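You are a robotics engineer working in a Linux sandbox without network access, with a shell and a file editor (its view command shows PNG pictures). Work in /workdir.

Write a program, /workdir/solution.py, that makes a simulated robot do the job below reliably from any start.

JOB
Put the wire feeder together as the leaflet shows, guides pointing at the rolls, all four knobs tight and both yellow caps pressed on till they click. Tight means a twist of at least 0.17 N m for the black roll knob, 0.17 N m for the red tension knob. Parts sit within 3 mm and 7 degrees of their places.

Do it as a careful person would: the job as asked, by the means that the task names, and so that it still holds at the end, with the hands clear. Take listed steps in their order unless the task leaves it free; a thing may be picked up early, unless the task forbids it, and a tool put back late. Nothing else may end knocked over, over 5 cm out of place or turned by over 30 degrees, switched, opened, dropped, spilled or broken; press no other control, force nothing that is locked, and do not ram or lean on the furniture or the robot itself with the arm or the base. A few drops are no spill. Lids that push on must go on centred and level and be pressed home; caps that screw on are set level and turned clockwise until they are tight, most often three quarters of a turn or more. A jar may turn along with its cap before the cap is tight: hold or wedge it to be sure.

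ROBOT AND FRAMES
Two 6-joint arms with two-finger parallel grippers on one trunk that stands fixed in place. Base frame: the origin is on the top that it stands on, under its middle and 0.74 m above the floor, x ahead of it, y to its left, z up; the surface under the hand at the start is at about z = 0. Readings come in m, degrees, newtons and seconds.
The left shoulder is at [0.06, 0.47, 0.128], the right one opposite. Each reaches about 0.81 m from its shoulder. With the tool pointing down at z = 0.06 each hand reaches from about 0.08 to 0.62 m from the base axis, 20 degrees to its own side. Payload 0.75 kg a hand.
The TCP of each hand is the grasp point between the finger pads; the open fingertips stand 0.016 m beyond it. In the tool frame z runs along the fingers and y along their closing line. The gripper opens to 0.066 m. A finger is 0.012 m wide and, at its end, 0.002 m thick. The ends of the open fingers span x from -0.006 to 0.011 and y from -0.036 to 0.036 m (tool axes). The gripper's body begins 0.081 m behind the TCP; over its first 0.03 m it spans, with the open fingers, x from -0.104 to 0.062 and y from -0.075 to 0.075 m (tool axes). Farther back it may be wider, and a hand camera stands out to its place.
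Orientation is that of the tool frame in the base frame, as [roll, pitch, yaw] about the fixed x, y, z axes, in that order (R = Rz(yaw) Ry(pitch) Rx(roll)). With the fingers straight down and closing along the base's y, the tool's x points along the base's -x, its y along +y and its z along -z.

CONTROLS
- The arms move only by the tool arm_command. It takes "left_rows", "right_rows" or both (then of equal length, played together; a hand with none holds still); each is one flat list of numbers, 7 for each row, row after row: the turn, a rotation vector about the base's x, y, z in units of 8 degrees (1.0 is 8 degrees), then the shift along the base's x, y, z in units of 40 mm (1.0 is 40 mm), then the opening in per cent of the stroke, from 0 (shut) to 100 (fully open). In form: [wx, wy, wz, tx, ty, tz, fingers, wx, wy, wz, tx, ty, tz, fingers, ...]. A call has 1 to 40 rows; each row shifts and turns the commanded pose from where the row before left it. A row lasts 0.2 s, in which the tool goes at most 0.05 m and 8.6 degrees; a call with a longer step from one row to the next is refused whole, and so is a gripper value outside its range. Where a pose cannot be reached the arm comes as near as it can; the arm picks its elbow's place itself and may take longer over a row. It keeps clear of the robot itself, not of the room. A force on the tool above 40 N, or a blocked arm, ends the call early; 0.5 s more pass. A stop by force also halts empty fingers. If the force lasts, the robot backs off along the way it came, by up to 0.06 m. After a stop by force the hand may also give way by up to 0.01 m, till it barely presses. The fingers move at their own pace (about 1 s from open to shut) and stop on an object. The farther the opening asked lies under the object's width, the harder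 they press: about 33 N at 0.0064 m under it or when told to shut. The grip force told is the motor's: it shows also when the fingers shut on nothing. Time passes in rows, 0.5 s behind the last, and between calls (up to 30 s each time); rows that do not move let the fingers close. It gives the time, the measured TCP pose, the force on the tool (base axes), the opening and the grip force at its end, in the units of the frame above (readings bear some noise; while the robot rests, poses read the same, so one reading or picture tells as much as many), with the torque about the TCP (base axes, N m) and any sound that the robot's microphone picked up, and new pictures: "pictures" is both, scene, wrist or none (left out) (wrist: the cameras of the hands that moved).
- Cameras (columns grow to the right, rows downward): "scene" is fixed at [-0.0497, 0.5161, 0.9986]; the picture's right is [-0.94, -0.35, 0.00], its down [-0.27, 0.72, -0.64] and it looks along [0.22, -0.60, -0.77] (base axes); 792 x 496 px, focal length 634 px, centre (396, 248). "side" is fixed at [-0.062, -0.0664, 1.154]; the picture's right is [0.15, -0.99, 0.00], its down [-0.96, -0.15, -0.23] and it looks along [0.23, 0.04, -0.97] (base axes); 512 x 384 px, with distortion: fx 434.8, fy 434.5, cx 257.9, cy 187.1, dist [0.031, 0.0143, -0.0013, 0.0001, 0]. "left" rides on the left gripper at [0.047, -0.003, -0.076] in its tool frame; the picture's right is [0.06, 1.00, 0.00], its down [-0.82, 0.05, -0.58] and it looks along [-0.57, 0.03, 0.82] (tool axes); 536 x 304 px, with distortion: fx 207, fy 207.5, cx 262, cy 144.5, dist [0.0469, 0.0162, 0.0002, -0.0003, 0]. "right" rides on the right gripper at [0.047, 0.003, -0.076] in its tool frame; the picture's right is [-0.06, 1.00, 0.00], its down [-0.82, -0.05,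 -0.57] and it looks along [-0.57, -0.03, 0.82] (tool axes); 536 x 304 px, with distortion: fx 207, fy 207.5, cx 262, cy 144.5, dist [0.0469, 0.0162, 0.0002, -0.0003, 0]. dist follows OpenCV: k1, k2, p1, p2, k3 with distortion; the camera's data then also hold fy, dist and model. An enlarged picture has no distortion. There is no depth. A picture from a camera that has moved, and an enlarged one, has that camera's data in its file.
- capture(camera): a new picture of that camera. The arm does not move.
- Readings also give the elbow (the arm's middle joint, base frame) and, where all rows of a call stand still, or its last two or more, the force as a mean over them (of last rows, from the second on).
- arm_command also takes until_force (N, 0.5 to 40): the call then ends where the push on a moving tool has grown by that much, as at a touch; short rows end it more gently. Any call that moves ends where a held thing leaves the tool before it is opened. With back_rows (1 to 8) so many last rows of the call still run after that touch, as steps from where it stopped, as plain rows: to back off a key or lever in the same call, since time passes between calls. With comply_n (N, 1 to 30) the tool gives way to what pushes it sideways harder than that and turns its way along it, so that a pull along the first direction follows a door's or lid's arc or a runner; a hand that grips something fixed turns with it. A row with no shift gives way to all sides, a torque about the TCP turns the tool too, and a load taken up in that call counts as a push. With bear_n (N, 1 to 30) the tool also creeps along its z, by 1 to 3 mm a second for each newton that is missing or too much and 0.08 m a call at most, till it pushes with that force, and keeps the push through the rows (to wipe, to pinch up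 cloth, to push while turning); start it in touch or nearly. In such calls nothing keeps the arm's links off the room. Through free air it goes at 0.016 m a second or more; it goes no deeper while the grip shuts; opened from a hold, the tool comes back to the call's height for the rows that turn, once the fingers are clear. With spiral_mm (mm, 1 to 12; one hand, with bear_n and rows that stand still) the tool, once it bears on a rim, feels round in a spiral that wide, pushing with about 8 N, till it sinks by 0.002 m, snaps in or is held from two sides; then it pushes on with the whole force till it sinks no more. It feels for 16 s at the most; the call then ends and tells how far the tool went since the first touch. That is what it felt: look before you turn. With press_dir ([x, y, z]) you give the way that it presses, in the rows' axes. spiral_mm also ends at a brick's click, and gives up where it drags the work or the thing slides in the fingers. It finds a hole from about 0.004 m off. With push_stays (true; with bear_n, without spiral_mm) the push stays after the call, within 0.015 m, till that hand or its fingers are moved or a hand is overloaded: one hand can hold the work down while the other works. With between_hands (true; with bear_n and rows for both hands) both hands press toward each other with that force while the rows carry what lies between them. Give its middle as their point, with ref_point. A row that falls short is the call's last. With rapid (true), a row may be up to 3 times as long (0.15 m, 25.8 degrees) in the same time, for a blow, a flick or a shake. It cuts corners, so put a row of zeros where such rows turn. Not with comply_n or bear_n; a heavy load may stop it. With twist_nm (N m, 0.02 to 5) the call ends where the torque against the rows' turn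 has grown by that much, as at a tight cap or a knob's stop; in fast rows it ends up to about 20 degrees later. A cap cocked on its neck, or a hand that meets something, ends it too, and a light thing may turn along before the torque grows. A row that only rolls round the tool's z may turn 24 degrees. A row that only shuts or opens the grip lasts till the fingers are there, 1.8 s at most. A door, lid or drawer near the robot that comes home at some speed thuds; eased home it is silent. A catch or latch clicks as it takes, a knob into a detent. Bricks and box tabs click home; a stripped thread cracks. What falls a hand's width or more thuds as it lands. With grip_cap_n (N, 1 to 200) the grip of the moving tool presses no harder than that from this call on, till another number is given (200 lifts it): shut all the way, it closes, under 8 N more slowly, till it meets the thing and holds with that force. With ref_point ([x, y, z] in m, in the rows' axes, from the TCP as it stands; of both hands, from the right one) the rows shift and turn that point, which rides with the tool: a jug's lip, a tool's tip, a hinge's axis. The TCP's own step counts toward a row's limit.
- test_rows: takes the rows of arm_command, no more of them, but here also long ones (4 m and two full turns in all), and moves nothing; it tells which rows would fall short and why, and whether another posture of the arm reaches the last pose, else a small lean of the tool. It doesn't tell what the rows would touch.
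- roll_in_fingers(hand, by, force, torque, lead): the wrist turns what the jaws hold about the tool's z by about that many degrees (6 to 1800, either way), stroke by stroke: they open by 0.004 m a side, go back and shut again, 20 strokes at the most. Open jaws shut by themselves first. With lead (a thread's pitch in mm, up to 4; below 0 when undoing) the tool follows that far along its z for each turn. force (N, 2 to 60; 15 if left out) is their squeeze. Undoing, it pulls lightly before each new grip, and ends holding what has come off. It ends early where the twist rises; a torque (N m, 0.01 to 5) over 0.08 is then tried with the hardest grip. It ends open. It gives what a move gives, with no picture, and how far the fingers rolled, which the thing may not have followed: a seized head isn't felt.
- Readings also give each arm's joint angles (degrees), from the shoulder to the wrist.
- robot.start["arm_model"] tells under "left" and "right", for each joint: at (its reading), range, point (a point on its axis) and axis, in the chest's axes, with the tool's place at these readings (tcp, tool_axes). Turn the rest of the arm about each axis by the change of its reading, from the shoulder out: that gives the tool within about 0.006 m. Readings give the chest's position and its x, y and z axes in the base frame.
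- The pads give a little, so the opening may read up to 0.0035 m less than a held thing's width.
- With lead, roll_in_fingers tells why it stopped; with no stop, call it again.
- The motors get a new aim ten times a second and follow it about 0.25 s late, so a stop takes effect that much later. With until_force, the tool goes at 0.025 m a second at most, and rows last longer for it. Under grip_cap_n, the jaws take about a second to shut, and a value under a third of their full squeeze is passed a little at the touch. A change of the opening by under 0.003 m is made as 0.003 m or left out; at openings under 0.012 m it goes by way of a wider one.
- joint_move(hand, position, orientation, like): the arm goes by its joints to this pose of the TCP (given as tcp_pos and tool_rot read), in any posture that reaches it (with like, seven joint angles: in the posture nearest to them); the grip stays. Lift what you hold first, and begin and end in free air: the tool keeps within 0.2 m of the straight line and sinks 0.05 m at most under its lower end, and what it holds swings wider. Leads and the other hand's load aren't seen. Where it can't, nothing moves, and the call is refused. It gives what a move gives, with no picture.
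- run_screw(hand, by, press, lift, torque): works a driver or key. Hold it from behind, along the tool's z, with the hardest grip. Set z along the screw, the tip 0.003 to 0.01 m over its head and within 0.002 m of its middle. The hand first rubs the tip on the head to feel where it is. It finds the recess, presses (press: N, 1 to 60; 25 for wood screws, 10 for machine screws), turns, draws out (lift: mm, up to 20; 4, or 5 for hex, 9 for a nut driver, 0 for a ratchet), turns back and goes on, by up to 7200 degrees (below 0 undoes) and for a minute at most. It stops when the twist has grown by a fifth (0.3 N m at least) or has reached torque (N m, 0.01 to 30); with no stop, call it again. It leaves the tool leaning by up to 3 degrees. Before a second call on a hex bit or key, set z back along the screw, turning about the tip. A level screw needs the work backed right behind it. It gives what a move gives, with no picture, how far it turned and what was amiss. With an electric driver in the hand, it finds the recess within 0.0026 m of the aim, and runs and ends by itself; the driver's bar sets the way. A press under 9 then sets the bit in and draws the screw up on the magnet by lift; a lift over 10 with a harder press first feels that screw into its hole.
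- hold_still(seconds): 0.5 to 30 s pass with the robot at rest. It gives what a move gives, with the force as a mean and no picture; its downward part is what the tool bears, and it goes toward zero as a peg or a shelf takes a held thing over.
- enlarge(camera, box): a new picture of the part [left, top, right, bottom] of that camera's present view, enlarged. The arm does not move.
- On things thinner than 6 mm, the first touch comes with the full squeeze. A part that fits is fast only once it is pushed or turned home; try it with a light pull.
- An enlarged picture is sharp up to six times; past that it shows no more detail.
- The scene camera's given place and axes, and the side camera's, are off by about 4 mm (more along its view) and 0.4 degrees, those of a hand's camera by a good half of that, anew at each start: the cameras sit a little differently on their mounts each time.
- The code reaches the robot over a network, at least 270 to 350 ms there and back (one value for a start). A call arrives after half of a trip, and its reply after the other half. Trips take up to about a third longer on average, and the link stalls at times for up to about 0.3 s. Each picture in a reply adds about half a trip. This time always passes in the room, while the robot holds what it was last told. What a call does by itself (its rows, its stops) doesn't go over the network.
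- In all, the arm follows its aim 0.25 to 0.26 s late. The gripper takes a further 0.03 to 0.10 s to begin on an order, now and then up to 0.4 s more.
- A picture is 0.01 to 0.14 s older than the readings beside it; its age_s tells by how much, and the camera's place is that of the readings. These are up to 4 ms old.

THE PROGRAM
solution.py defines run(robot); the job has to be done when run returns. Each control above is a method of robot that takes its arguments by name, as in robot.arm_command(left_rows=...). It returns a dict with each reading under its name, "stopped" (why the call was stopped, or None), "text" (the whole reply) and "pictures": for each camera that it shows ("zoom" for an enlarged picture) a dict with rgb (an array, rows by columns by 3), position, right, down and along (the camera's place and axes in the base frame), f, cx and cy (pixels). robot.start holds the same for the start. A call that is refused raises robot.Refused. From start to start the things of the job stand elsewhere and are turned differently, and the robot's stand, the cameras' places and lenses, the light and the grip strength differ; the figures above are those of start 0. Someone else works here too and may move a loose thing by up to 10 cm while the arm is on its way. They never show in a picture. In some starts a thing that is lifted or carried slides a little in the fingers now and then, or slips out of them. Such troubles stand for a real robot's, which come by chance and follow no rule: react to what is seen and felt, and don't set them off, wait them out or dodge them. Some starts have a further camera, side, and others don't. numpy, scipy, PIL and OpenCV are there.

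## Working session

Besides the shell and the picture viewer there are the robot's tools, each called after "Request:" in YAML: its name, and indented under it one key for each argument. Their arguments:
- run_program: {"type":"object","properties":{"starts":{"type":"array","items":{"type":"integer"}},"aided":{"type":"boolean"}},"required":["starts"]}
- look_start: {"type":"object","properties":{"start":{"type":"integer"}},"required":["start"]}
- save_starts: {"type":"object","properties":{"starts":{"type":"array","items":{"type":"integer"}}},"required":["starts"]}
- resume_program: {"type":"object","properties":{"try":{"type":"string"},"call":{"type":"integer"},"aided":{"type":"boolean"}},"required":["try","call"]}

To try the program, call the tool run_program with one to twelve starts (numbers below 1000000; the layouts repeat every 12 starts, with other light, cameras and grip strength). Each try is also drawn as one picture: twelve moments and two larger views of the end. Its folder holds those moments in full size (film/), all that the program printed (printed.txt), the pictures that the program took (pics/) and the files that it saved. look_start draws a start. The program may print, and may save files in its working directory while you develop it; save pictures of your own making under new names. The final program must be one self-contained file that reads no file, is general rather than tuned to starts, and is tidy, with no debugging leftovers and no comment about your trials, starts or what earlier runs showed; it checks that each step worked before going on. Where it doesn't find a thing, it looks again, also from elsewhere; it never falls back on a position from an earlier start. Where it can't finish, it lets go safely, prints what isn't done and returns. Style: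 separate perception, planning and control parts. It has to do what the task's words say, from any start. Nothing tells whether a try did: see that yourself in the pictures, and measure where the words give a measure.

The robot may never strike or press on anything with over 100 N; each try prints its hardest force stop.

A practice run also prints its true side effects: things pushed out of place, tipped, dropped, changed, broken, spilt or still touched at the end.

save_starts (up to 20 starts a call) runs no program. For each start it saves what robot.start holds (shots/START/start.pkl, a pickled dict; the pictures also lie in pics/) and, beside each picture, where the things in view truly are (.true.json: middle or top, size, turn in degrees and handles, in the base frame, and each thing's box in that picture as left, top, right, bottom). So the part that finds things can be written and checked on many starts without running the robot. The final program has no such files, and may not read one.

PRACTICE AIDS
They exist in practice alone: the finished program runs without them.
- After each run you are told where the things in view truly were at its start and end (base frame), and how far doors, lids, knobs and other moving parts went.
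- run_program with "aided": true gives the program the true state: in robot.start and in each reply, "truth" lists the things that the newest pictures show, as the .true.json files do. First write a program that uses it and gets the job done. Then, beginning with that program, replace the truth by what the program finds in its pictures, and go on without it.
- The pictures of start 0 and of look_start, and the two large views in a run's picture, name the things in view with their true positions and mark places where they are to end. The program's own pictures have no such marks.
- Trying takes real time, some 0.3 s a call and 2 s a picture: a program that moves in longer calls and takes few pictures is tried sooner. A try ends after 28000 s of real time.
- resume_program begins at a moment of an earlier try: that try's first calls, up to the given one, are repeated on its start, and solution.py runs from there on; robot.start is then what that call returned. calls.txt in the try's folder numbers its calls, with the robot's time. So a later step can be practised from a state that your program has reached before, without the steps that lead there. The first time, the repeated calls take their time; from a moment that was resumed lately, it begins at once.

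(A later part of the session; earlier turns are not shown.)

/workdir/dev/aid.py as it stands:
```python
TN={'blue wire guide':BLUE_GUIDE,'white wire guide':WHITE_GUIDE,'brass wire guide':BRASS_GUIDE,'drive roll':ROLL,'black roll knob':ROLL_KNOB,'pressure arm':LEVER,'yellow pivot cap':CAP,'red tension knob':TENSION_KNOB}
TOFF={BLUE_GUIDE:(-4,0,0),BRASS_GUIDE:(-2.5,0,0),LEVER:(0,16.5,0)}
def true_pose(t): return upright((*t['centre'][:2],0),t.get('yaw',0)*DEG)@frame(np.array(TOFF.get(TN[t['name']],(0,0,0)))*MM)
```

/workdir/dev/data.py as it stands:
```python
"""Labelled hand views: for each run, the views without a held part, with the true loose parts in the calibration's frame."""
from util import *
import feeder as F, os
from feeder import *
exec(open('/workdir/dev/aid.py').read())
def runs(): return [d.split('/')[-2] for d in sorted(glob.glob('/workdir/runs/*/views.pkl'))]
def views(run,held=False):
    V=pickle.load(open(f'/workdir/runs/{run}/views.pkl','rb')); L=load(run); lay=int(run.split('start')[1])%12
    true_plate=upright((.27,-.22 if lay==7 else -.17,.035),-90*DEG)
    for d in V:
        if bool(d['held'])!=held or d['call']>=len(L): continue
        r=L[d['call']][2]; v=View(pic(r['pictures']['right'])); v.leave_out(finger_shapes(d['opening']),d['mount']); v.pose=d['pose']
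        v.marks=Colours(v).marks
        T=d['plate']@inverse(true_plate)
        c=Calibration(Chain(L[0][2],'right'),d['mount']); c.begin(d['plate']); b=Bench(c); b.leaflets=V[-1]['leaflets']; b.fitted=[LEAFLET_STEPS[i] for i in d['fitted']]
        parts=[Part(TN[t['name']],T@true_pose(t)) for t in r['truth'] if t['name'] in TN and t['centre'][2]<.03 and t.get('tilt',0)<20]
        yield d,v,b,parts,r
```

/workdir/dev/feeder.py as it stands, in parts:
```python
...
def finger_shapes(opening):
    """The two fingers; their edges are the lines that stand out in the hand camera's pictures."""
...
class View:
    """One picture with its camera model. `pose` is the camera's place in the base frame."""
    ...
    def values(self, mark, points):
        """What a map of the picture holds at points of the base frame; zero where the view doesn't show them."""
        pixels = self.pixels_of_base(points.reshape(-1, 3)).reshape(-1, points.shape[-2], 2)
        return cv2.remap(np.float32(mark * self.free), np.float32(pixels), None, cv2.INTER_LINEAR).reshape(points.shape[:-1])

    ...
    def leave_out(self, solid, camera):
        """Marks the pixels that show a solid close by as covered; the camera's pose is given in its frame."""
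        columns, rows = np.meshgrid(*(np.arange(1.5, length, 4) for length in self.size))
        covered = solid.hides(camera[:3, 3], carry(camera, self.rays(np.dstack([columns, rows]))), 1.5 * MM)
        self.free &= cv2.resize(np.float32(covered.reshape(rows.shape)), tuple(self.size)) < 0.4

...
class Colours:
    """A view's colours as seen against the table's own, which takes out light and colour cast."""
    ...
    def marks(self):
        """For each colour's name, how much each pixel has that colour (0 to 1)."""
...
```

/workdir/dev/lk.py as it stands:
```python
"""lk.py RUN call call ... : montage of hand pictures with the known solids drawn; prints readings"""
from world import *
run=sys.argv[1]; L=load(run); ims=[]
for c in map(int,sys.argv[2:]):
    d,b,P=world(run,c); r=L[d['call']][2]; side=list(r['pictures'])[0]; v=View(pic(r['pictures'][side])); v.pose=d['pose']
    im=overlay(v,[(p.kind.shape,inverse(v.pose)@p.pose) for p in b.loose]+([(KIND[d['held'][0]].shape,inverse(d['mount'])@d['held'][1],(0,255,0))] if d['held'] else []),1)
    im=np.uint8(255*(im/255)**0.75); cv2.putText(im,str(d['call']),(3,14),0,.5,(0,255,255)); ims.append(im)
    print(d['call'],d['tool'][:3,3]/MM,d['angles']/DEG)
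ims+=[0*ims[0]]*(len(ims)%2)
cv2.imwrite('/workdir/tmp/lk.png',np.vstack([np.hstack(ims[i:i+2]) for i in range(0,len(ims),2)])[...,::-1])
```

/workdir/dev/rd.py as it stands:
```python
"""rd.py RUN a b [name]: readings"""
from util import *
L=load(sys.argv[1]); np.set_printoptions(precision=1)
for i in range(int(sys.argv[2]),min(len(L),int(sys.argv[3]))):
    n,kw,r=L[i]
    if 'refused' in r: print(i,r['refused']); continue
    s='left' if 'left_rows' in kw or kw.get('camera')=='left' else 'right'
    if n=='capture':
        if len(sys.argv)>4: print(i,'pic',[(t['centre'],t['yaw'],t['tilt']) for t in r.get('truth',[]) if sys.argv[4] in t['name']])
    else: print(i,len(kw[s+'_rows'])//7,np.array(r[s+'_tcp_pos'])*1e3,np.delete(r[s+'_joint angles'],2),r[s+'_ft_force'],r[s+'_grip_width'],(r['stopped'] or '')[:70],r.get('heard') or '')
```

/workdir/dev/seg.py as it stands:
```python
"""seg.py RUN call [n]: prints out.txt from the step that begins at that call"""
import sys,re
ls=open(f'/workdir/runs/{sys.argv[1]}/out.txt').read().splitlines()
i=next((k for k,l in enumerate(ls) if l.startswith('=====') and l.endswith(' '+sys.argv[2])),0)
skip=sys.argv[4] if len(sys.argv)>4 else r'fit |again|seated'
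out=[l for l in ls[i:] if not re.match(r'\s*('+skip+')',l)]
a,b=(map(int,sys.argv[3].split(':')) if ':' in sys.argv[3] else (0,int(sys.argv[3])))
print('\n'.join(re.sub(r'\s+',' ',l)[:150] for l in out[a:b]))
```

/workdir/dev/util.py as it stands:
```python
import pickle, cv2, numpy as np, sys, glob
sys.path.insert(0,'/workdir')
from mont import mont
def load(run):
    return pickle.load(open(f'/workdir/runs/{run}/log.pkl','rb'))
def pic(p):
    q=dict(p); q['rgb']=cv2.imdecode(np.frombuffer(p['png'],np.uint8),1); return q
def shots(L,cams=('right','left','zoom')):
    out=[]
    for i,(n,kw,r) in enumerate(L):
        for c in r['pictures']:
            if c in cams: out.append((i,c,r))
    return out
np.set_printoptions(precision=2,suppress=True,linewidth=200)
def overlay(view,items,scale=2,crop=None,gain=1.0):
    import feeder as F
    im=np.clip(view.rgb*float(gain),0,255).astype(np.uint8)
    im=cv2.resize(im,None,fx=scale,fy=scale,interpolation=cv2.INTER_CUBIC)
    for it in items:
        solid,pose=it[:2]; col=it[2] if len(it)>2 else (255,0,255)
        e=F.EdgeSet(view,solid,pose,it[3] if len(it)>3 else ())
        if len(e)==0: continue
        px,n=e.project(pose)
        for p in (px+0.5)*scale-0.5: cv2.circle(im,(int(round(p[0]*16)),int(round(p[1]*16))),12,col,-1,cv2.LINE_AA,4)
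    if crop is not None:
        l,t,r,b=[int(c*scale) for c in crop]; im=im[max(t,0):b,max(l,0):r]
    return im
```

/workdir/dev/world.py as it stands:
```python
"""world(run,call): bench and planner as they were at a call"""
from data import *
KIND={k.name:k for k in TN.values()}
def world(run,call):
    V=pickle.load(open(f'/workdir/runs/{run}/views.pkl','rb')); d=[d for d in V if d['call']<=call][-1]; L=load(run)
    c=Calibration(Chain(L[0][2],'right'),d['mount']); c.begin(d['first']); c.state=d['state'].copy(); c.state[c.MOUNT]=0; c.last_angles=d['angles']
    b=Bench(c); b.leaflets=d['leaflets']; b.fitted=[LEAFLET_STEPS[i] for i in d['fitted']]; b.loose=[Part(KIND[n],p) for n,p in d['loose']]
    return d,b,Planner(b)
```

View /workdir/tmp/lk.png

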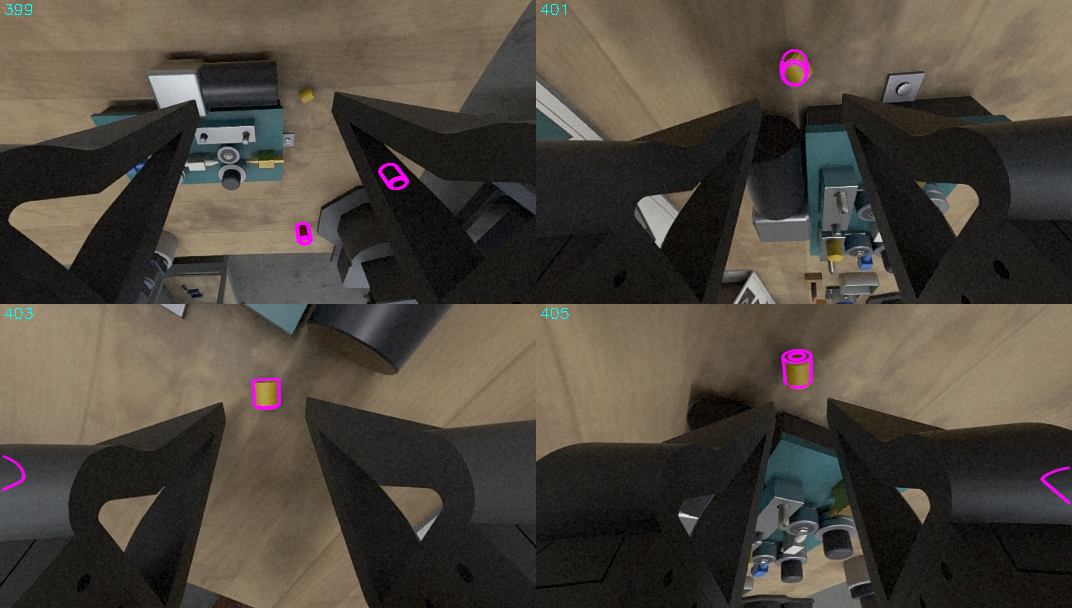

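```bash
cd /workdir/dev; python3 - <<'E'
from data import *
for d in sorted(glob.glob('/workdir/runs/*/log.pkl')):
    run=d.split('/')[-2]; L=load(run)
    for i,(n,kw,r) in enumerate(L):
        if 'left the tool' in (r.get('stopped') or ''):
            p=L[i-1][2]; print(run,i,r['stopped'][:18],len(kw['right_rows'])//7,p['right_tcp_pos'],r['right_tcp_pos'],'w',p['right_grip_width'],r['right_grip_width'],'F',p['right_grip_force'],r.get('heard'),r['t'])
E
python3 seg.py 014_start25 327 16 | cut -c1-150; python3 seg.py 014_start31 642 16 | cut -c1-150; python3 rd.py 014_start25 328 340 pressure | cut -c1-200;  python3 rd.py 014_start31 644 655 pressure | cut -c1-200
```

```text
007_start7 19 stopped in row 4 ( 4 [0.2754, -0.1183, 0.0535] [0.2738, -0.1204, 0.0877] w 0.0282 0.0226 F 15.8 None 56.7
008_start1 97 stopped in row 7 ( 7 [0.2484, -0.1198, 0.0805] [0.2301, -0.1065, 0.0796] w 0.0241 0.0088 F 5.7 None 259.8
012_start11 126 stopped in row 5 ( 6 [0.2496, -0.1254, 0.0799] [0.2487, -0.124, 0.1179] w 0.0054 0.0 F 15.3 None 260.2
012_start6 45 stopped in row 6 ( 6 [0.3271, -0.0325, 0.0414] [0.3218, -0.0385, 0.087] w 0.0073 0.0 F 25.5 None 108.2
012_start8 530 stopped in row 5 ( 5 [0.1491, -0.1587, 0.0171] [0.1513, -0.1573, 0.06] w 0.0237 0.0 F 33.2 None 1161.2
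013_start13 300 stopped in row 5 ( 5 [0.1063, -0.2884, 0.0177] [0.1057, -0.2843, 0.0615] w 0.0238 0.0 F 20.2 None 628.5
===== pressure arm (outlet side) call 327
 no fit 0.0 0
 grasp [ 157.5 -295. 18.5] lean 0 q [ 60.3 -20.1 144.6 0.9 54.7 -113.3] open 48.0 cost 1.45
 t=694.8 miss [ 0. -0.2 0.2] [-1. 0.2 0.9] F [ 0. -0.4 1.9]
 t=697.1 miss [-0. -0.1 -0.2] [1.7 0.6 0.2] F [-0.1 0.8 1.7]
 width 23.599999999999998 32.6
 t=700.6 miss [ 0.3 -0.2 0.1] [ 0.7 -0.2 0.7] F [-0.2 0.3 -3.6]
 no fit 0.73 12
 held 0.79 206 [ 0. -0.7 -0.8] [-1.1 0.5 1.4]
 >> None | stopped in row 6 (right hand): the held thing left the tool; the commanded pose is now the measured one
pressure arm (outlet side): the part has slipped out of the fingers
 SETBACK at call 337
 t=708.5 miss [-0.1 -0.2 -0.2] [0.5 1.7 0.6] F [-0.3 0.5 -2.9]
 NEW pressure arm 0.23 1.0 0.95 0.78 [ 163.2 -305.3 11.5] 0
===== pressure arm (outlet side) call 341
 grasp [ 188.8 -289.3 18. ] lean 12 q [ 64.3 -19.1 144.9 -13.5 49.6 -104.1] open 48.0 cost 2.42
===== pressure arm (outlet side) call 642
 grasp [ 225.7 -411.6 18.5] lean 0 q [ 19.6 -25.4 148.9 -1.6 55.5 9.7] open 48.0 cost 2.11
 t=1177.6 miss [ 0.2 -0. 0. ] [-0.3 0.4 -0.2] F [ 0.3 -0.8 1.1]
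 t=1179.8 miss [ 0.1 -0.2 -0.1] [ 0.1 -0.1 0.8] F [0.4 0.7 1.7]
 width 23.8 22.9
 >> None | stopped in row 5 (right hand): the held thing left the tool; the commanded pose is now the measured one
pressure arm (outlet side): the part has slipped out of the fingers
 SETBACK at call 649
 t=1187.7 miss [ 0.1 -0.3 0.2] [ 0.6 0.3 -0.5] F [-0.1 0.4 -2.5]
 NEW pressure arm 0.19 1.0 0.94 0.62 [ 251.8 -389.8 11.5] 0
===== pressure arm (outlet side) call 653
 grasp [ 228.4 -410.7 18.5] lean 0 q [ 19.5 -24.8 148.4 -1.6 55.3 8.8] open 48.0 cost 1.8
 t=1195.3 miss [-0. 0.3 0.4] [-0.1 -0.5 -0.4] F [0.4 1.1 1.6]
 t=1197.6 miss [-0. -0. -0.4] [ 0.7 1.1 -0.4] F [ 0.2 -0.1 1.6]
 width 23.8 22.8
 ASIDE [-0. -9. 0.]
328 40 [ 157.  -292.9   68.4] [  62.1  -20.   142.8   -0.9   58.3 -110.8] [0.6, 0.4, 1.8] 0.0477  
329 1 [ 156.8 -292.9   67.5] [  62.1  -19.9  142.9   -0.9   58.1 -110.8] [0.2, 0.3, 2.6] 0.0477  
330 pic [([0.132, -0.308, 0.012], -6.0, 0), ([0.3, -0.125, 0.047], -90.0, 0)]
331 5 [ 155.5 -292.3   41.4] [  61.1  -17.3  146.9    0.7   49.5 -112. ] [0.0, -0.4, 1.9] 0.0477  
332 7 [ 158.5 -292.    18.7] [  60.5  -12.7  148.6    0.7   43.4 -112.3] [-0.1, 0.8, 1.7] 0.0477  
333 2 [ 158.3 -292.3   18.4] [  60.3  -12.7  148.7    1.    43.3 -112.4] [0.2, 1.1, 4.2] 0.0236  
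334 5 [ 158.6 -292.3   61. ] [  60.2  -20.3  144.6    1.    54.6 -112.6] [-0.2, 0.3, -3.6] 0.0236  
335 pic [([0.132, -0.308, 0.055], -6.0, 0), ([0.3, -0.125, 0.047], -90.0, 0)]
336 15 [ 191.8 -271.2  100.9] [ 55.9 -17.4 133.4   0.8  63.5 -96.5] [0.3, -0.1, 0.7] 0.0 stopped in row 6 (right hand): the held thing left the tool; the comma 
337 2 [ 191.8 -271.2  100.8] [ 55.9 -17.4 133.4   0.8  63.5 -96.5] [-0.4, 0.6, 0.6] 0.0  
338 1 [ 191.5 -271.1  100.8] [ 55.9 -17.4 133.4   0.9  63.5 -96.6] [-0.3, 0.8, 0.8] 0.0101  
339 6 [ 191.8 -269.3  151.3] [ 56.1 -20.9 126.1   0.6  74.2 -96.2] [-0.3, 0.5, -2.9] 0.0101  
644 pic [([0.253, -0.394, 0.012], -172.0, 0), ([0.3, -0.175, 0.047], -90.0, 0)]
645 5 [ 229.9 -413.9   39.6] [ 19.3 -22.2 151.3  -1.2  49.8   9.2] [0.3, -0.8, 1.1] 0.0478  
646 7 [ 230.  -414.    18.7] [ 19.4 -18.  153.4  -1.4  43.3   9.4] [0.4, 0.7, 1.7] 0.0478  
647 2 [ 229.5 -414.    17.6] [ 19.4 -17.8 153.4  -1.4  43.3   9.4] [-1.6, -0.7, 6.1] 0.0238  
648 5 [ 233.2 -414.1   62.1] [ 19.2 -25.8 148.6  -1.4  55.4   9. ] [1.0, 0.5, -3.4] 0.0 stopped in row 5 (right hand): the held thing left the tool; the comma 
649 2 [ 233.3 -414.3   62.3] [ 19.2 -25.8 148.5  -1.5  55.4   9. ] [-1.8, -0.4, 1.2] 0.0  
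650 1 [ 233.3 -414.2   62.3] [ 19.2 -25.8 148.5  -1.5  55.4   9.1] [-1.0, -1.4, 1.0] 0.01  
651 6 [ 234.2 -414.3  111.7] [ 19.2 -31.6 141.8  -1.5  67.6   8.9] [-0.1, 0.4, -2.5] 0.01  
652 1 [ 234.3 -414.1  113.1] [ 19.3 -31.6 141.5  -1.6  68.    9.3] [0.3, 0.2, -2.1] 0.0658  
653 pic [([0.255, -0.393, 0.012], -171.0, 0), ([0.3, -0.175, 0.047], -90.0, 0)]
654 4 [ 232.6 -413.9   57.6] [ 19.3 -24.2 148.4  -1.4  55.2   8.5] [0.5, -0.7, 2.7] 0.0478  Traceback (most recent call last):
  File "<stdin>", line 6, in <module>
KeyError: 'right_tcp_pos'
```

```bash
cd /workdir/dev; awk '/===== white guide/{p=1} /===== brass/{p=0} p' ../runs/014_start30/out.txt | grep -v -E "^ +(fit|no fit|again [^w]|search)" | head -64 | cut -c1-140; python3 rd.py 014_start30 37 112 white | grep pic | awk '{k=$3$4$5$6$7; if(k!=l)print; l=k}'; python3 lk.py 014_start30 39 43 45 61
```

```text
===== white guide (middle) call 37
   again white guide 0.14 0.33 0.69 0.5 [-13.2 -10.9   0. ]
   again white guide 0.14 0.78 0.49 0.73 [11.5 10.4  0. ]
   again white guide 0.14 0.31 0.75 0.0 [-10.9 -12.6  -0. ]
   FORGET white guide [309.4 -42.1  14.9]
  GONE
   NEW white guide 0.25 0.86 0.87 0.63 [309.  -42.2  14.9] 0
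   again white guide 0.14 0.41 0.75 0.44 [ -8.8 -11.2   0. ]
   again white guide 0.13 0.83 0.64 0.67 [ 9.2 11.   0. ]
   again white guide 0.13 0.89 0.66 0.61 [-0.9 -0.2  0. ]
  grasp [307.2 -43.3  29. ] lean 0 q [  59.1   30.5   75.3    3.3   75.4 -146.8] open 21.0 cost 15.55
   t=186.2 miss [-0.1 -0.1 -0.1] [-0.5 -0.7  0.6] F [ 3.3  7.1 -0.4]
   >> None | stopped in row 6 (right hand): the force on the tool changed by as much as was asked; the commanded pose now lies on the row's 
white guide (middle): stopped in row 6 (right hand): the force on the tool changed by as much as was asked; the commanded pose now lies on t
  SETBACK at call 55
   t=191.5 miss [-0.5  0.3 -0.1] [ 2.1  2.8 -6.3] F [ 0.3  0.3 -2.9]
===== white guide (middle) call 59
   again white guide 0.14 0.58 0.79 0.53 [-13.1  -6.9   3.1]
   again white guide 0.14 0.88 0.64 0.72 [13.2  7.  -3.1]
   again white guide 0.14 0.51 0.84 0.56 [-13.5  -7.5   3.1]
   again white guide 0.14 0.83 0.67 0.74 [13.5  7.5 -3.1]
   again white guide 0.14 0.84 0.78 0.35 [-15.   -2.    3.1]
   again white guide 0.15 0.9 0.65 0.75 [14.9  1.9 -3.1]
white guide (middle): the part does not stay where it was seen
  SETBACK at call 71
   t=246.1 miss [-0.6 -0.   0. ] [ 2.2  0.9 -3.8] F [-0.6 -1.  -3.3]
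===== white guide (middle) call 75
   again white guide 0.13 0.83 0.81 0.3 [-12.9  -1.5   3.1]
   FORGET white guide [308.5 -42.6  15. ]
  GONE
   NEW white guide 0.26 0.85 0.86 0.64 [308.3 -42.8  14.9] 0
   again white guide 0.13 0.38 0.69 0.46 [-10.7  -9.9   0. ]
  UNSEEN
   NEW white guide 0.29 0.7 0.65 0.62 [308.9 -43.2  14.9] 0
   again white guide 0.14 0.65 0.76 0.67 [-0.2  0.6  0. ]
  grasp [308.8 -39.7  28.6] lean 18 q [ 64.8  39.4  61.6 -10.8  91.6  40.1] open 21.0 cost 19.39
   t=311.9 miss [-0.1  0.  -0.1] [ 1.2 -1.6 -0.2] F [0.6 0.7 1.7]
   t=314.1 miss [ 0.4 -0.1  0.9] [-7.   5.4  2.3] F [0.4 3.8 4.8]
   t=315.9 miss [ 0.6 -0.3  1. ] [-6.   5.4  0.9] F [ 0.3 10.7  8.6]
   t=317.7 miss [-1.4  0.7 -1.6] [ 15.1 -10.8  -9.1] F [-0.3  0.3 -3. ]
   t=319.5 miss [-0.1 -0.3 -0.1] [-3.3  1.8  1.1] F [2.9 8.  0.3]
   t=321.2 miss [ 0.2 -0.1 -0.1] [0.2 0.2 1.4] F [ 2.7  8.1 -0.6]
   >> None | stopped in row 7 (right hand): the force on the tool changed by as much as was asked; the commanded pose now lies on the row's 
white guide (middle): stopped in row 7 (right hand): the force on the tool changed by as much as was asked; the commanded pose now lies on t
  SETBACK at call 95
   t=326.8 miss [-0.4  0.3  0.1] [ 1.1  1.7 -5.7] F [ 0.8 -0.2 -2.5]
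   again white guide 0.15 0.95 0.87 0.7 [ 9.4  2.6 -8. ]
===== white guide (middle) call 99
   again white guide 0.12 0.98 0.54 0.77 [-0.4  0.3  0. ]
  grasp [312.  -29.1  19.1] lean 32 q [ 68.5  51.6  44.6 -21.  106.1 130.3] open 63.2 cost 16.74
   t=337.8 miss [-0.3  0.2  0. ] [-1.2 -0.9 -5.3] F [ 5.2 11.8 -0.6]
   t=340.0 miss [ 0.4 -0.1 -0.2] [ 0.4 -0.5  5.5] F [0.9 2.3 2.5]
   t=341.7 miss [ 0.7 -0.2  0.2] [0.9 0.9 4.2] F [-2.8 -3.2  6.9]
   width 54.699999999999996 33.2
  ASIDE [4.5 7.8 0. ]
   t=345.4 miss [ 0.2 -0.1 -0.8] [ 2.3 -0.7 -3.1] F [-3.8 -9.2  1.8]
   t=347.2 miss [-0.6  0.1 -0.5] [ 1.4 -0.1 -5.3] F [-0.1 -1.6 -2.6]
   held 0.69 179 [ 0.1 -0.4  1.6] [ 0.9 -0.6 -1.2]
  set down at [   0. -190.    0.] 0.0
   held 0.8 179 [0.3 1.5 0.4] [ 0.  -0.2  0.7]
   t=357.9 miss [ 0.   0.  -0.2] [ 1.1 -0.6 -0.9] F [1.2 2.1 1.1]
   t=359.7 miss [-0.  -0.5 -0.4] [-0.1  0.3  4. ] F [ 0.2 -2.8 16.4]
   down [-0.1 -0.   8.3]
   t=366.0 miss [-0.9  0.4  0.2] [-0.1 -1.5 -3.3] F [ 0.1 -1.  -3.1]
37 pic [([0.302, -0.039, 0.015], -152.0, 0)]
99 pic [([0.311, -0.036, 0.007], -152.0, 90)]
108 pic [([0.316, -0.028, 0.044], -154.0, 91)]
110 pic [([-0.006, -0.183, 0.069], -61.0, 3)]
37 [277.2 -81.8 103.6] [ 60.2  20.5  85.4   3.1  77.6 151.2]
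43 [291.2 -38.2  78.8] [ 69.6  47.4  49.2 -18.7 107.8 131.9]
45 [322.1 -32.   73.3] [  60.2   49.2   42.8   -1.5  106.  -145.8]
61 [318.9 -35.4  78.5] [  59.2   46.2   47.1    1.5  103.3 -146.5]
```

View /workdir/tmp/lk.png

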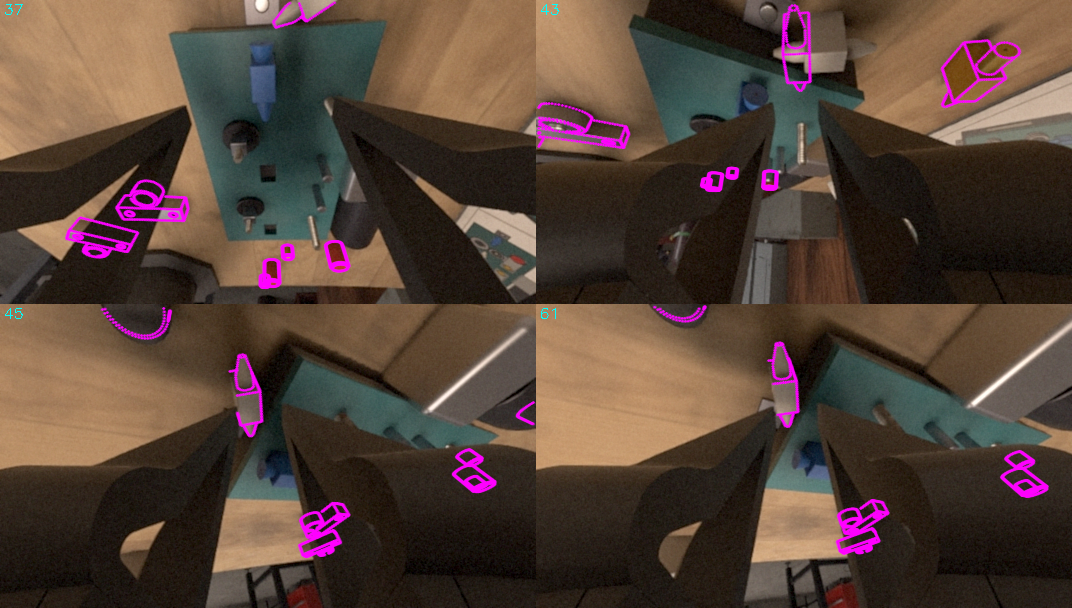

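```bash
cd /workdir/dev; grep -E "again brass|NEW brass" ../runs/014_start33/out.txt | head -14; cat > mk.py <<'E'
"""mk.py RUN:call:colour ... picture and mark side by side"""
from world import *
rows=[]
for a in sys.argv[1:]:
    run,c,col=a.split(':'); L=load(run); d,b,P=world(run,int(c)); r=L[d['call']][2]; v=View(pic(list(r['pictures'].values())[0])); v.leave_out(finger_shapes(d['opening']),d['mount']); v.pose=d['pose']
    C=Colours(v); m=C.marks[col]; print(d['call'],C.table_tone*100)
    rows.append(np.hstack([v.rgb[:170],np.uint8(255*m[:170,:,None]*np.ones(3))]))
cv2.imwrite('/workdir/tmp/mk.png',np.vstack(rows)[...,::-1])
E
python3 mk.py 014_start30:39:white 014_start30:45:white 014_start30:41:white 014_start33:68:brass 014_start33:76:brass
```

```text
   NEW brass guide 0.31 1.0 0.72 0.6 [188.7 -60.8  14.9] 0
   again brass guide 0.14 0.94 0.91 0.47 [-0.3  1.   0. ]
   NEW brass guide 0.18 1.0 0.88 0.51 [  10.  -208.7    6.9] 90
   again brass guide 0.14 1.0 0.24 0.0 [-4.6 -4.2  8. ]
   NEW brass guide 0.27 1.0 0.81 0.53 [  10.3 -208.4    6.9] 90
   again brass guide 0.14 1.0 0.24 0.0 [-3.7 -5.6  8. ]
   NEW brass guide 0.27 1.0 0.81 0.46 [   9.8 -208.5    6.9] 90
   again brass guide 0.14 1.0 0.25 0.0 [-3.7 -5.6  8. ]
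   NEW brass guide 0.28 1.0 0.8 0.51 [   9.9 -208.4    6.9] 90
   again brass guide 0.14 1.0 0.24 0.0 [-3.7 -5.6  8. ]
   NEW brass guide 0.27 1.0 0.81 0.52 [  10.  -208.2    6.9] 90
   again brass guide 0.14 1.0 0.23 0.0 [-4.4 -4.4  8. ]
   NEW brass guide 0.28 1.0 0.81 0.54 [   9.9 -208.4    6.9] 90
   again brass guide 0.14 1.0 0.25 0.0 [-3.7 -5.6  8. ]
37 [ 33.  -38.8 450.8]
45 [ 29.8 -34.5 469.8]
40 [ 29.6 -34.1 473.1]
68 [ 21.7 -31.2 481.4]
76 [ 21.5 -30.9 487.9]
```

View /workdir/tmp/mk.png

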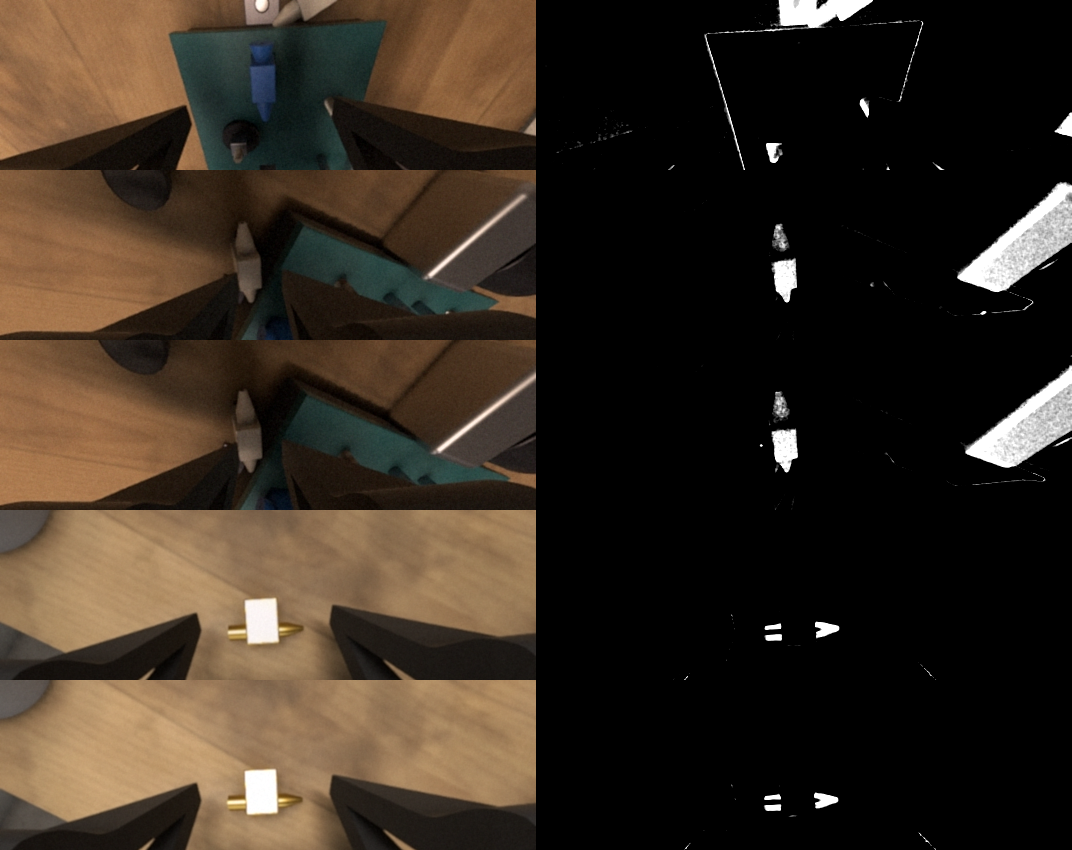

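```bash
cd /workdir/dev; awk '/===== blue guide.*call 38/{p=1} /===== white/{p=0} p' ../runs/014_start31/out.txt | grep -E "grasp|down|blue|width" | head -50 | cut -c1-140; python3 rd.py 014_start31 37 371 blue | grep pic | awk '{k=$3$4$5$6$7; if(k!=l && $3!="[]")print; l=k}' | head -30; grep -E "tight|stroke" ../runs/014_start32/out.txt | sed -n '17,32p' | cut -c1-200
```

```text
===== blue guide (inlet side) call 38
  INSPECT blue guide (inlet side)
   seated blue guide (inlet side) | 0.46 98 [  -3.1    3.4 -178.1] [  0.2   0.1 -14.7] 0.04 -0.0
   seated blue guide (inlet side) | 0.42 103 [ -4.6  -3.9 176.4] [  0.2   0.2 -14.3] 0.05 -0.01
   seated blue guide (inlet side) | 0.5 107 [-2.3  2.8 -0.9] [ -0.1   0.3 -14.8] 0.0 0.0
  UNSEAT blue guide (inlet side) (np.float64(0.0), 0.498894356851923)
   again blue guide 0.13 1.0 0.84 0.79 [-0.3 -0.8  0. ]
  grasp [278.2 -61.6  16.3] lean 32 q [ 69.9  44.5  59.9 -20.8 100.4 -38.3] open 66.0 cost 23.93
   width 47.0 22.5
  set down at [  34.1 -175.1    6.9] 90.0
   down [-0.2 -0.5  2.3]
   again blue guide 0.13 1.0 0.87 0.77 [-0.4 -0.4  0. ]
  grasp [  25.6 -197.5   17.5] lean 0 q [  97.2   -5.6  131.1   -1.6   53.3 -144.3] open 66.0 cost 12.55
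   width 47.0 22.8
  set down at [  34.1 -175.1    6.9] 90.0
   down [-0.2  1.7 -1. ]
   again blue guide 0.14 1.0 0.86 0.78 [ 0. -1.  0.]
   again blue guide 0.13 1.0 0.85 0.77 [0.3 0.1 0. ]
  grasp [  26.4 -195.8   17.5] lean 0 q [  97.1   -5.4  130.9   -1.6   53.4 -144.7] open 66.0 cost 12.51
   width 47.0 22.6
  set down at [  34.1 -175.1    6.9] 90.0
   down [-0.1  1.6 -1. ]
   again blue guide 0.13 1.0 0.86 0.78 [-0.  -0.6  0. ]
   again blue guide 0.13 1.0 0.85 0.78 [-0.1  0.2  0. ]
  grasp [  26.1 -195.3   17.5] lean 0 q [  97.1   -5.3  130.8   -1.6   53.4 -144.8] open 66.0 cost 12.51
   width 47.0 22.6
  set down at [  34.1 -175.1    6.9] 90.0
   down [ 0.3  0.6 -0.9]
   again blue guide 0.13 1.0 0.87 0.76 [-0.1 -0.7  0. ]
   again blue guide 0.13 1.0 0.86 0.78 [0.  0.4 0. ]
  grasp [  26.4 -196.3   17.5] lean 0 q [  97.1   -5.5  131.    -1.6   53.3 -144.4] open 66.0 cost 12.51
   width 47.0 22.7
  set down at [  34.1 -175.1    6.9] 90.0
   down [-0.   1.2 -1. ]
   again blue guide 0.13 1.0 0.86 0.78 [-0.2 -0.2  0. ]
blue guide (inlet side): the part cannot be taken up in a way that fits
===== blue guide (inlet side) call 135
   again blue guide 0.12 1.0 0.85 0.76 [-0.  0.  0.]
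  grasp [  26.  -195.5   17.5] lean 0 q [  97.1   -5.3  130.8   -1.6   53.4 -144.4] open 66.0 cost 12.51
   width 47.0 23.1
  set down at [  34.1 -175.1    6.9] 90.0
   down [-1.   4.3 -0.7]
   again blue guide 0.13 1.0 0.85 0.74 [-0.1  0.2  0. ]
   again blue guide 0.12 1.0 0.85 0.77 [0.1 0.2 0. ]
  grasp [  25.2 -191.9   17.5] lean 0 q [  97.2   -4.7  130.1   -1.6   53.5 -144.1] open 66.0 cost 12.51
   width 47.0 22.9
  set down at [  34.1 -175.1    6.9] 90.0
   down [ 1.3  1.1 -0.7]
   again blue guide 0.13 1.0 0.86 0.78 [-0.2 -0.6  0. ]
   again blue guide 0.13 1.0 0.85 0.77 [-0.   0.1  0. ]
38 pic [([0.287, -0.072, 0.015], -163.0, 180)]
53 pic [([0.295, -0.067, 0.058], -163.0, 180)]
55 pic [([0.039, -0.188, 0.058], -32.0, 88)]
63 pic [([0.036, -0.192, 0.007], -30.0, 90)]
70 pic [([0.037, -0.189, 0.051], -31.0, 90)]
72 pic [([0.036, -0.19, 0.052], -30.0, 89)]
80 pic [([0.037, -0.19, 0.007], -30.0, 90)]
87 pic [([0.036, -0.187, 0.051], -30.0, 90)]
89 pic [([0.037, -0.19, 0.051], -31.0, 89)]
97 pic [([0.037, -0.19, 0.007], -30.0, 90)]
104 pic [([0.036, -0.187, 0.051], -30.0, 90)]
106 pic [([0.037, -0.189, 0.053], -30.0, 89)]
114 pic [([0.037, -0.191, 0.007], -30.0, 90)]
121 pic [([0.036, -0.188, 0.05], -31.0, 90)]
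123 pic [([0.037, -0.189, 0.052], -30.0, 89)]
131 pic [([0.037, -0.19, 0.007], -30.0, 90)]
142 pic [([0.037, -0.187, 0.051], -30.0, 90)]
144 pic [([0.037, -0.189, 0.052], -31.0, 89)]
153 pic [([0.036, -0.186, 0.007], -30.0, 90)]
160 pic [([0.035, -0.184, 0.051], -31.0, 90)]
162 pic [([0.036, -0.19, 0.05], -30.0, 89)]
170 pic [([0.038, -0.19, 0.007], -30.0, 90)]
177 pic [([0.037, -0.186, 0.051], -31.0, 90)]
179 pic [([0.036, -0.189, 0.053], -30.0, 89)]
187 pic [([0.037, -0.188, 0.007], -30.0, 90)]
194 pic [([0.036, -0.185, 0.05], -30.0, 90)]
196 pic [([0.036, -0.189, 0.051], -30.0, 89)]
204 pic [([0.037, -0.191, 0.007], -30.0, 90)]
211 pic [([0.038, -0.188, 0.051], -30.0, 90)]
213 pic [([0.036, -0.19, 0.052], -30.0, 89)]
   t=696.3 stroke 136 -0.2 0.0229 1.2
   not tight [0.1, 0.06, 0.04, 0.12]
   t=717.2 stroke -160 -0.12 0.0238 0.4
   tight 8 [0.13, 0.14, 0.23, 0.22, 0.32, 0.33]
   t=924.8 stroke 163 0.0 0.0239 6.1
   t=942.4 stroke 162 0.04 0.0238 8.0
   t=958.9 stroke 161 0.03 0.0239 -0.4
   t=975.0 stroke 163 0.03 0.0242 6.8
   t=991.6 stroke 162 0.02 0.0244 -2.7
   t=1006.2 stroke 162 -0.01 0.0241 7.2
   t=1021.5 stroke 99 -0.06 0.0223 0.0
   not tight [0.19, 0.25, 0.31, 0.24, 0.26, 0.22, 0.27, 0.18, 0.23, 0.06, 0.15, 0.2, 0.24, 0.26, 0.2, 0.21, 0.26, 0.31, 0.27, 0.14]
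   t=1067.7 stroke -78 -0.05 0.0206 0.6
   tight 8 [0.0, 0.09, 0.19, 0.36, 0.39]
   t=1124.1 stroke 162 0.02 0.0241 6.6
   t=1138.8 stroke 161 0.04 0.0239 10.8
```

```bash
cd /workdir; ls; wc -l src/*; cat dev/build.py; cat dev/ed.py
```

```text
dev
mont.py
pics
runs
shots
solution.py
src
start0
tmp
    13 src/00_head.py
   232 src/10_geometry.py
   148 src/20_shapes.py
    42 src/25_hand.py
   223 src/30_fit.py
   100 src/35_colour.py
   147 src/38_spot.py
    89 src/40_calibration.py
   143 src/45_bench.py
    73 src/50_kinematics.py
   243 src/55_planner.py
   107 src/60_arm.py
   300 src/65_handling.py
   252 src/70_job.py
  2112 total
import glob,sys
def source(upto='zz'):
    return '\n\n'.join(open(f).read().rstrip()+'\n' for f in sorted(glob.glob('/workdir/src/*.py')) if f.split('/')[-1][:2]<=upto)
if __name__=='__main__':
    s=source()
    open('/workdir/dev/feeder.py','w').write(s)
    if len(sys.argv)>1:
        if sys.argv[1]!='final':
            s=s.replace("import itertools\n","import os as _os\n_os.environ['OPENBLAS_NUM_THREADS']='1'\nimport itertools\n",1); res=None
            for f in sys.argv[1:]:
                if ':' in f: res=(f.split(':')[0],int(f.split(':')[1]))
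                elif f!='dev': s+='\n\n'+open(f).read()
            s+=f'\n_RESUME={res!r}\n'+open('/workdir/dev/logwrap.py').read()
        else: s=''.join(l for l in s.splitlines(True) if not l.rstrip().endswith('#D'))
        open('/workdir/solution.py','w').write(s)
import glob
def path(f): return glob.glob(f'/workdir/src/{f}*')[0] if '/' not in f else f
def sub(f,a,b,cnt=1):
    f=path(f); s=open(f).read(); assert a in s,(f,a); open(f,'w').write(s.replace(a,b,cnt))
def between(f,a,b,new):
    f=path(f); s=open(f).read(); i=s.index(a); j=s.index(b,i) if b else len(s); open(f,'w').write(s[:i]+new+s[j:])
```

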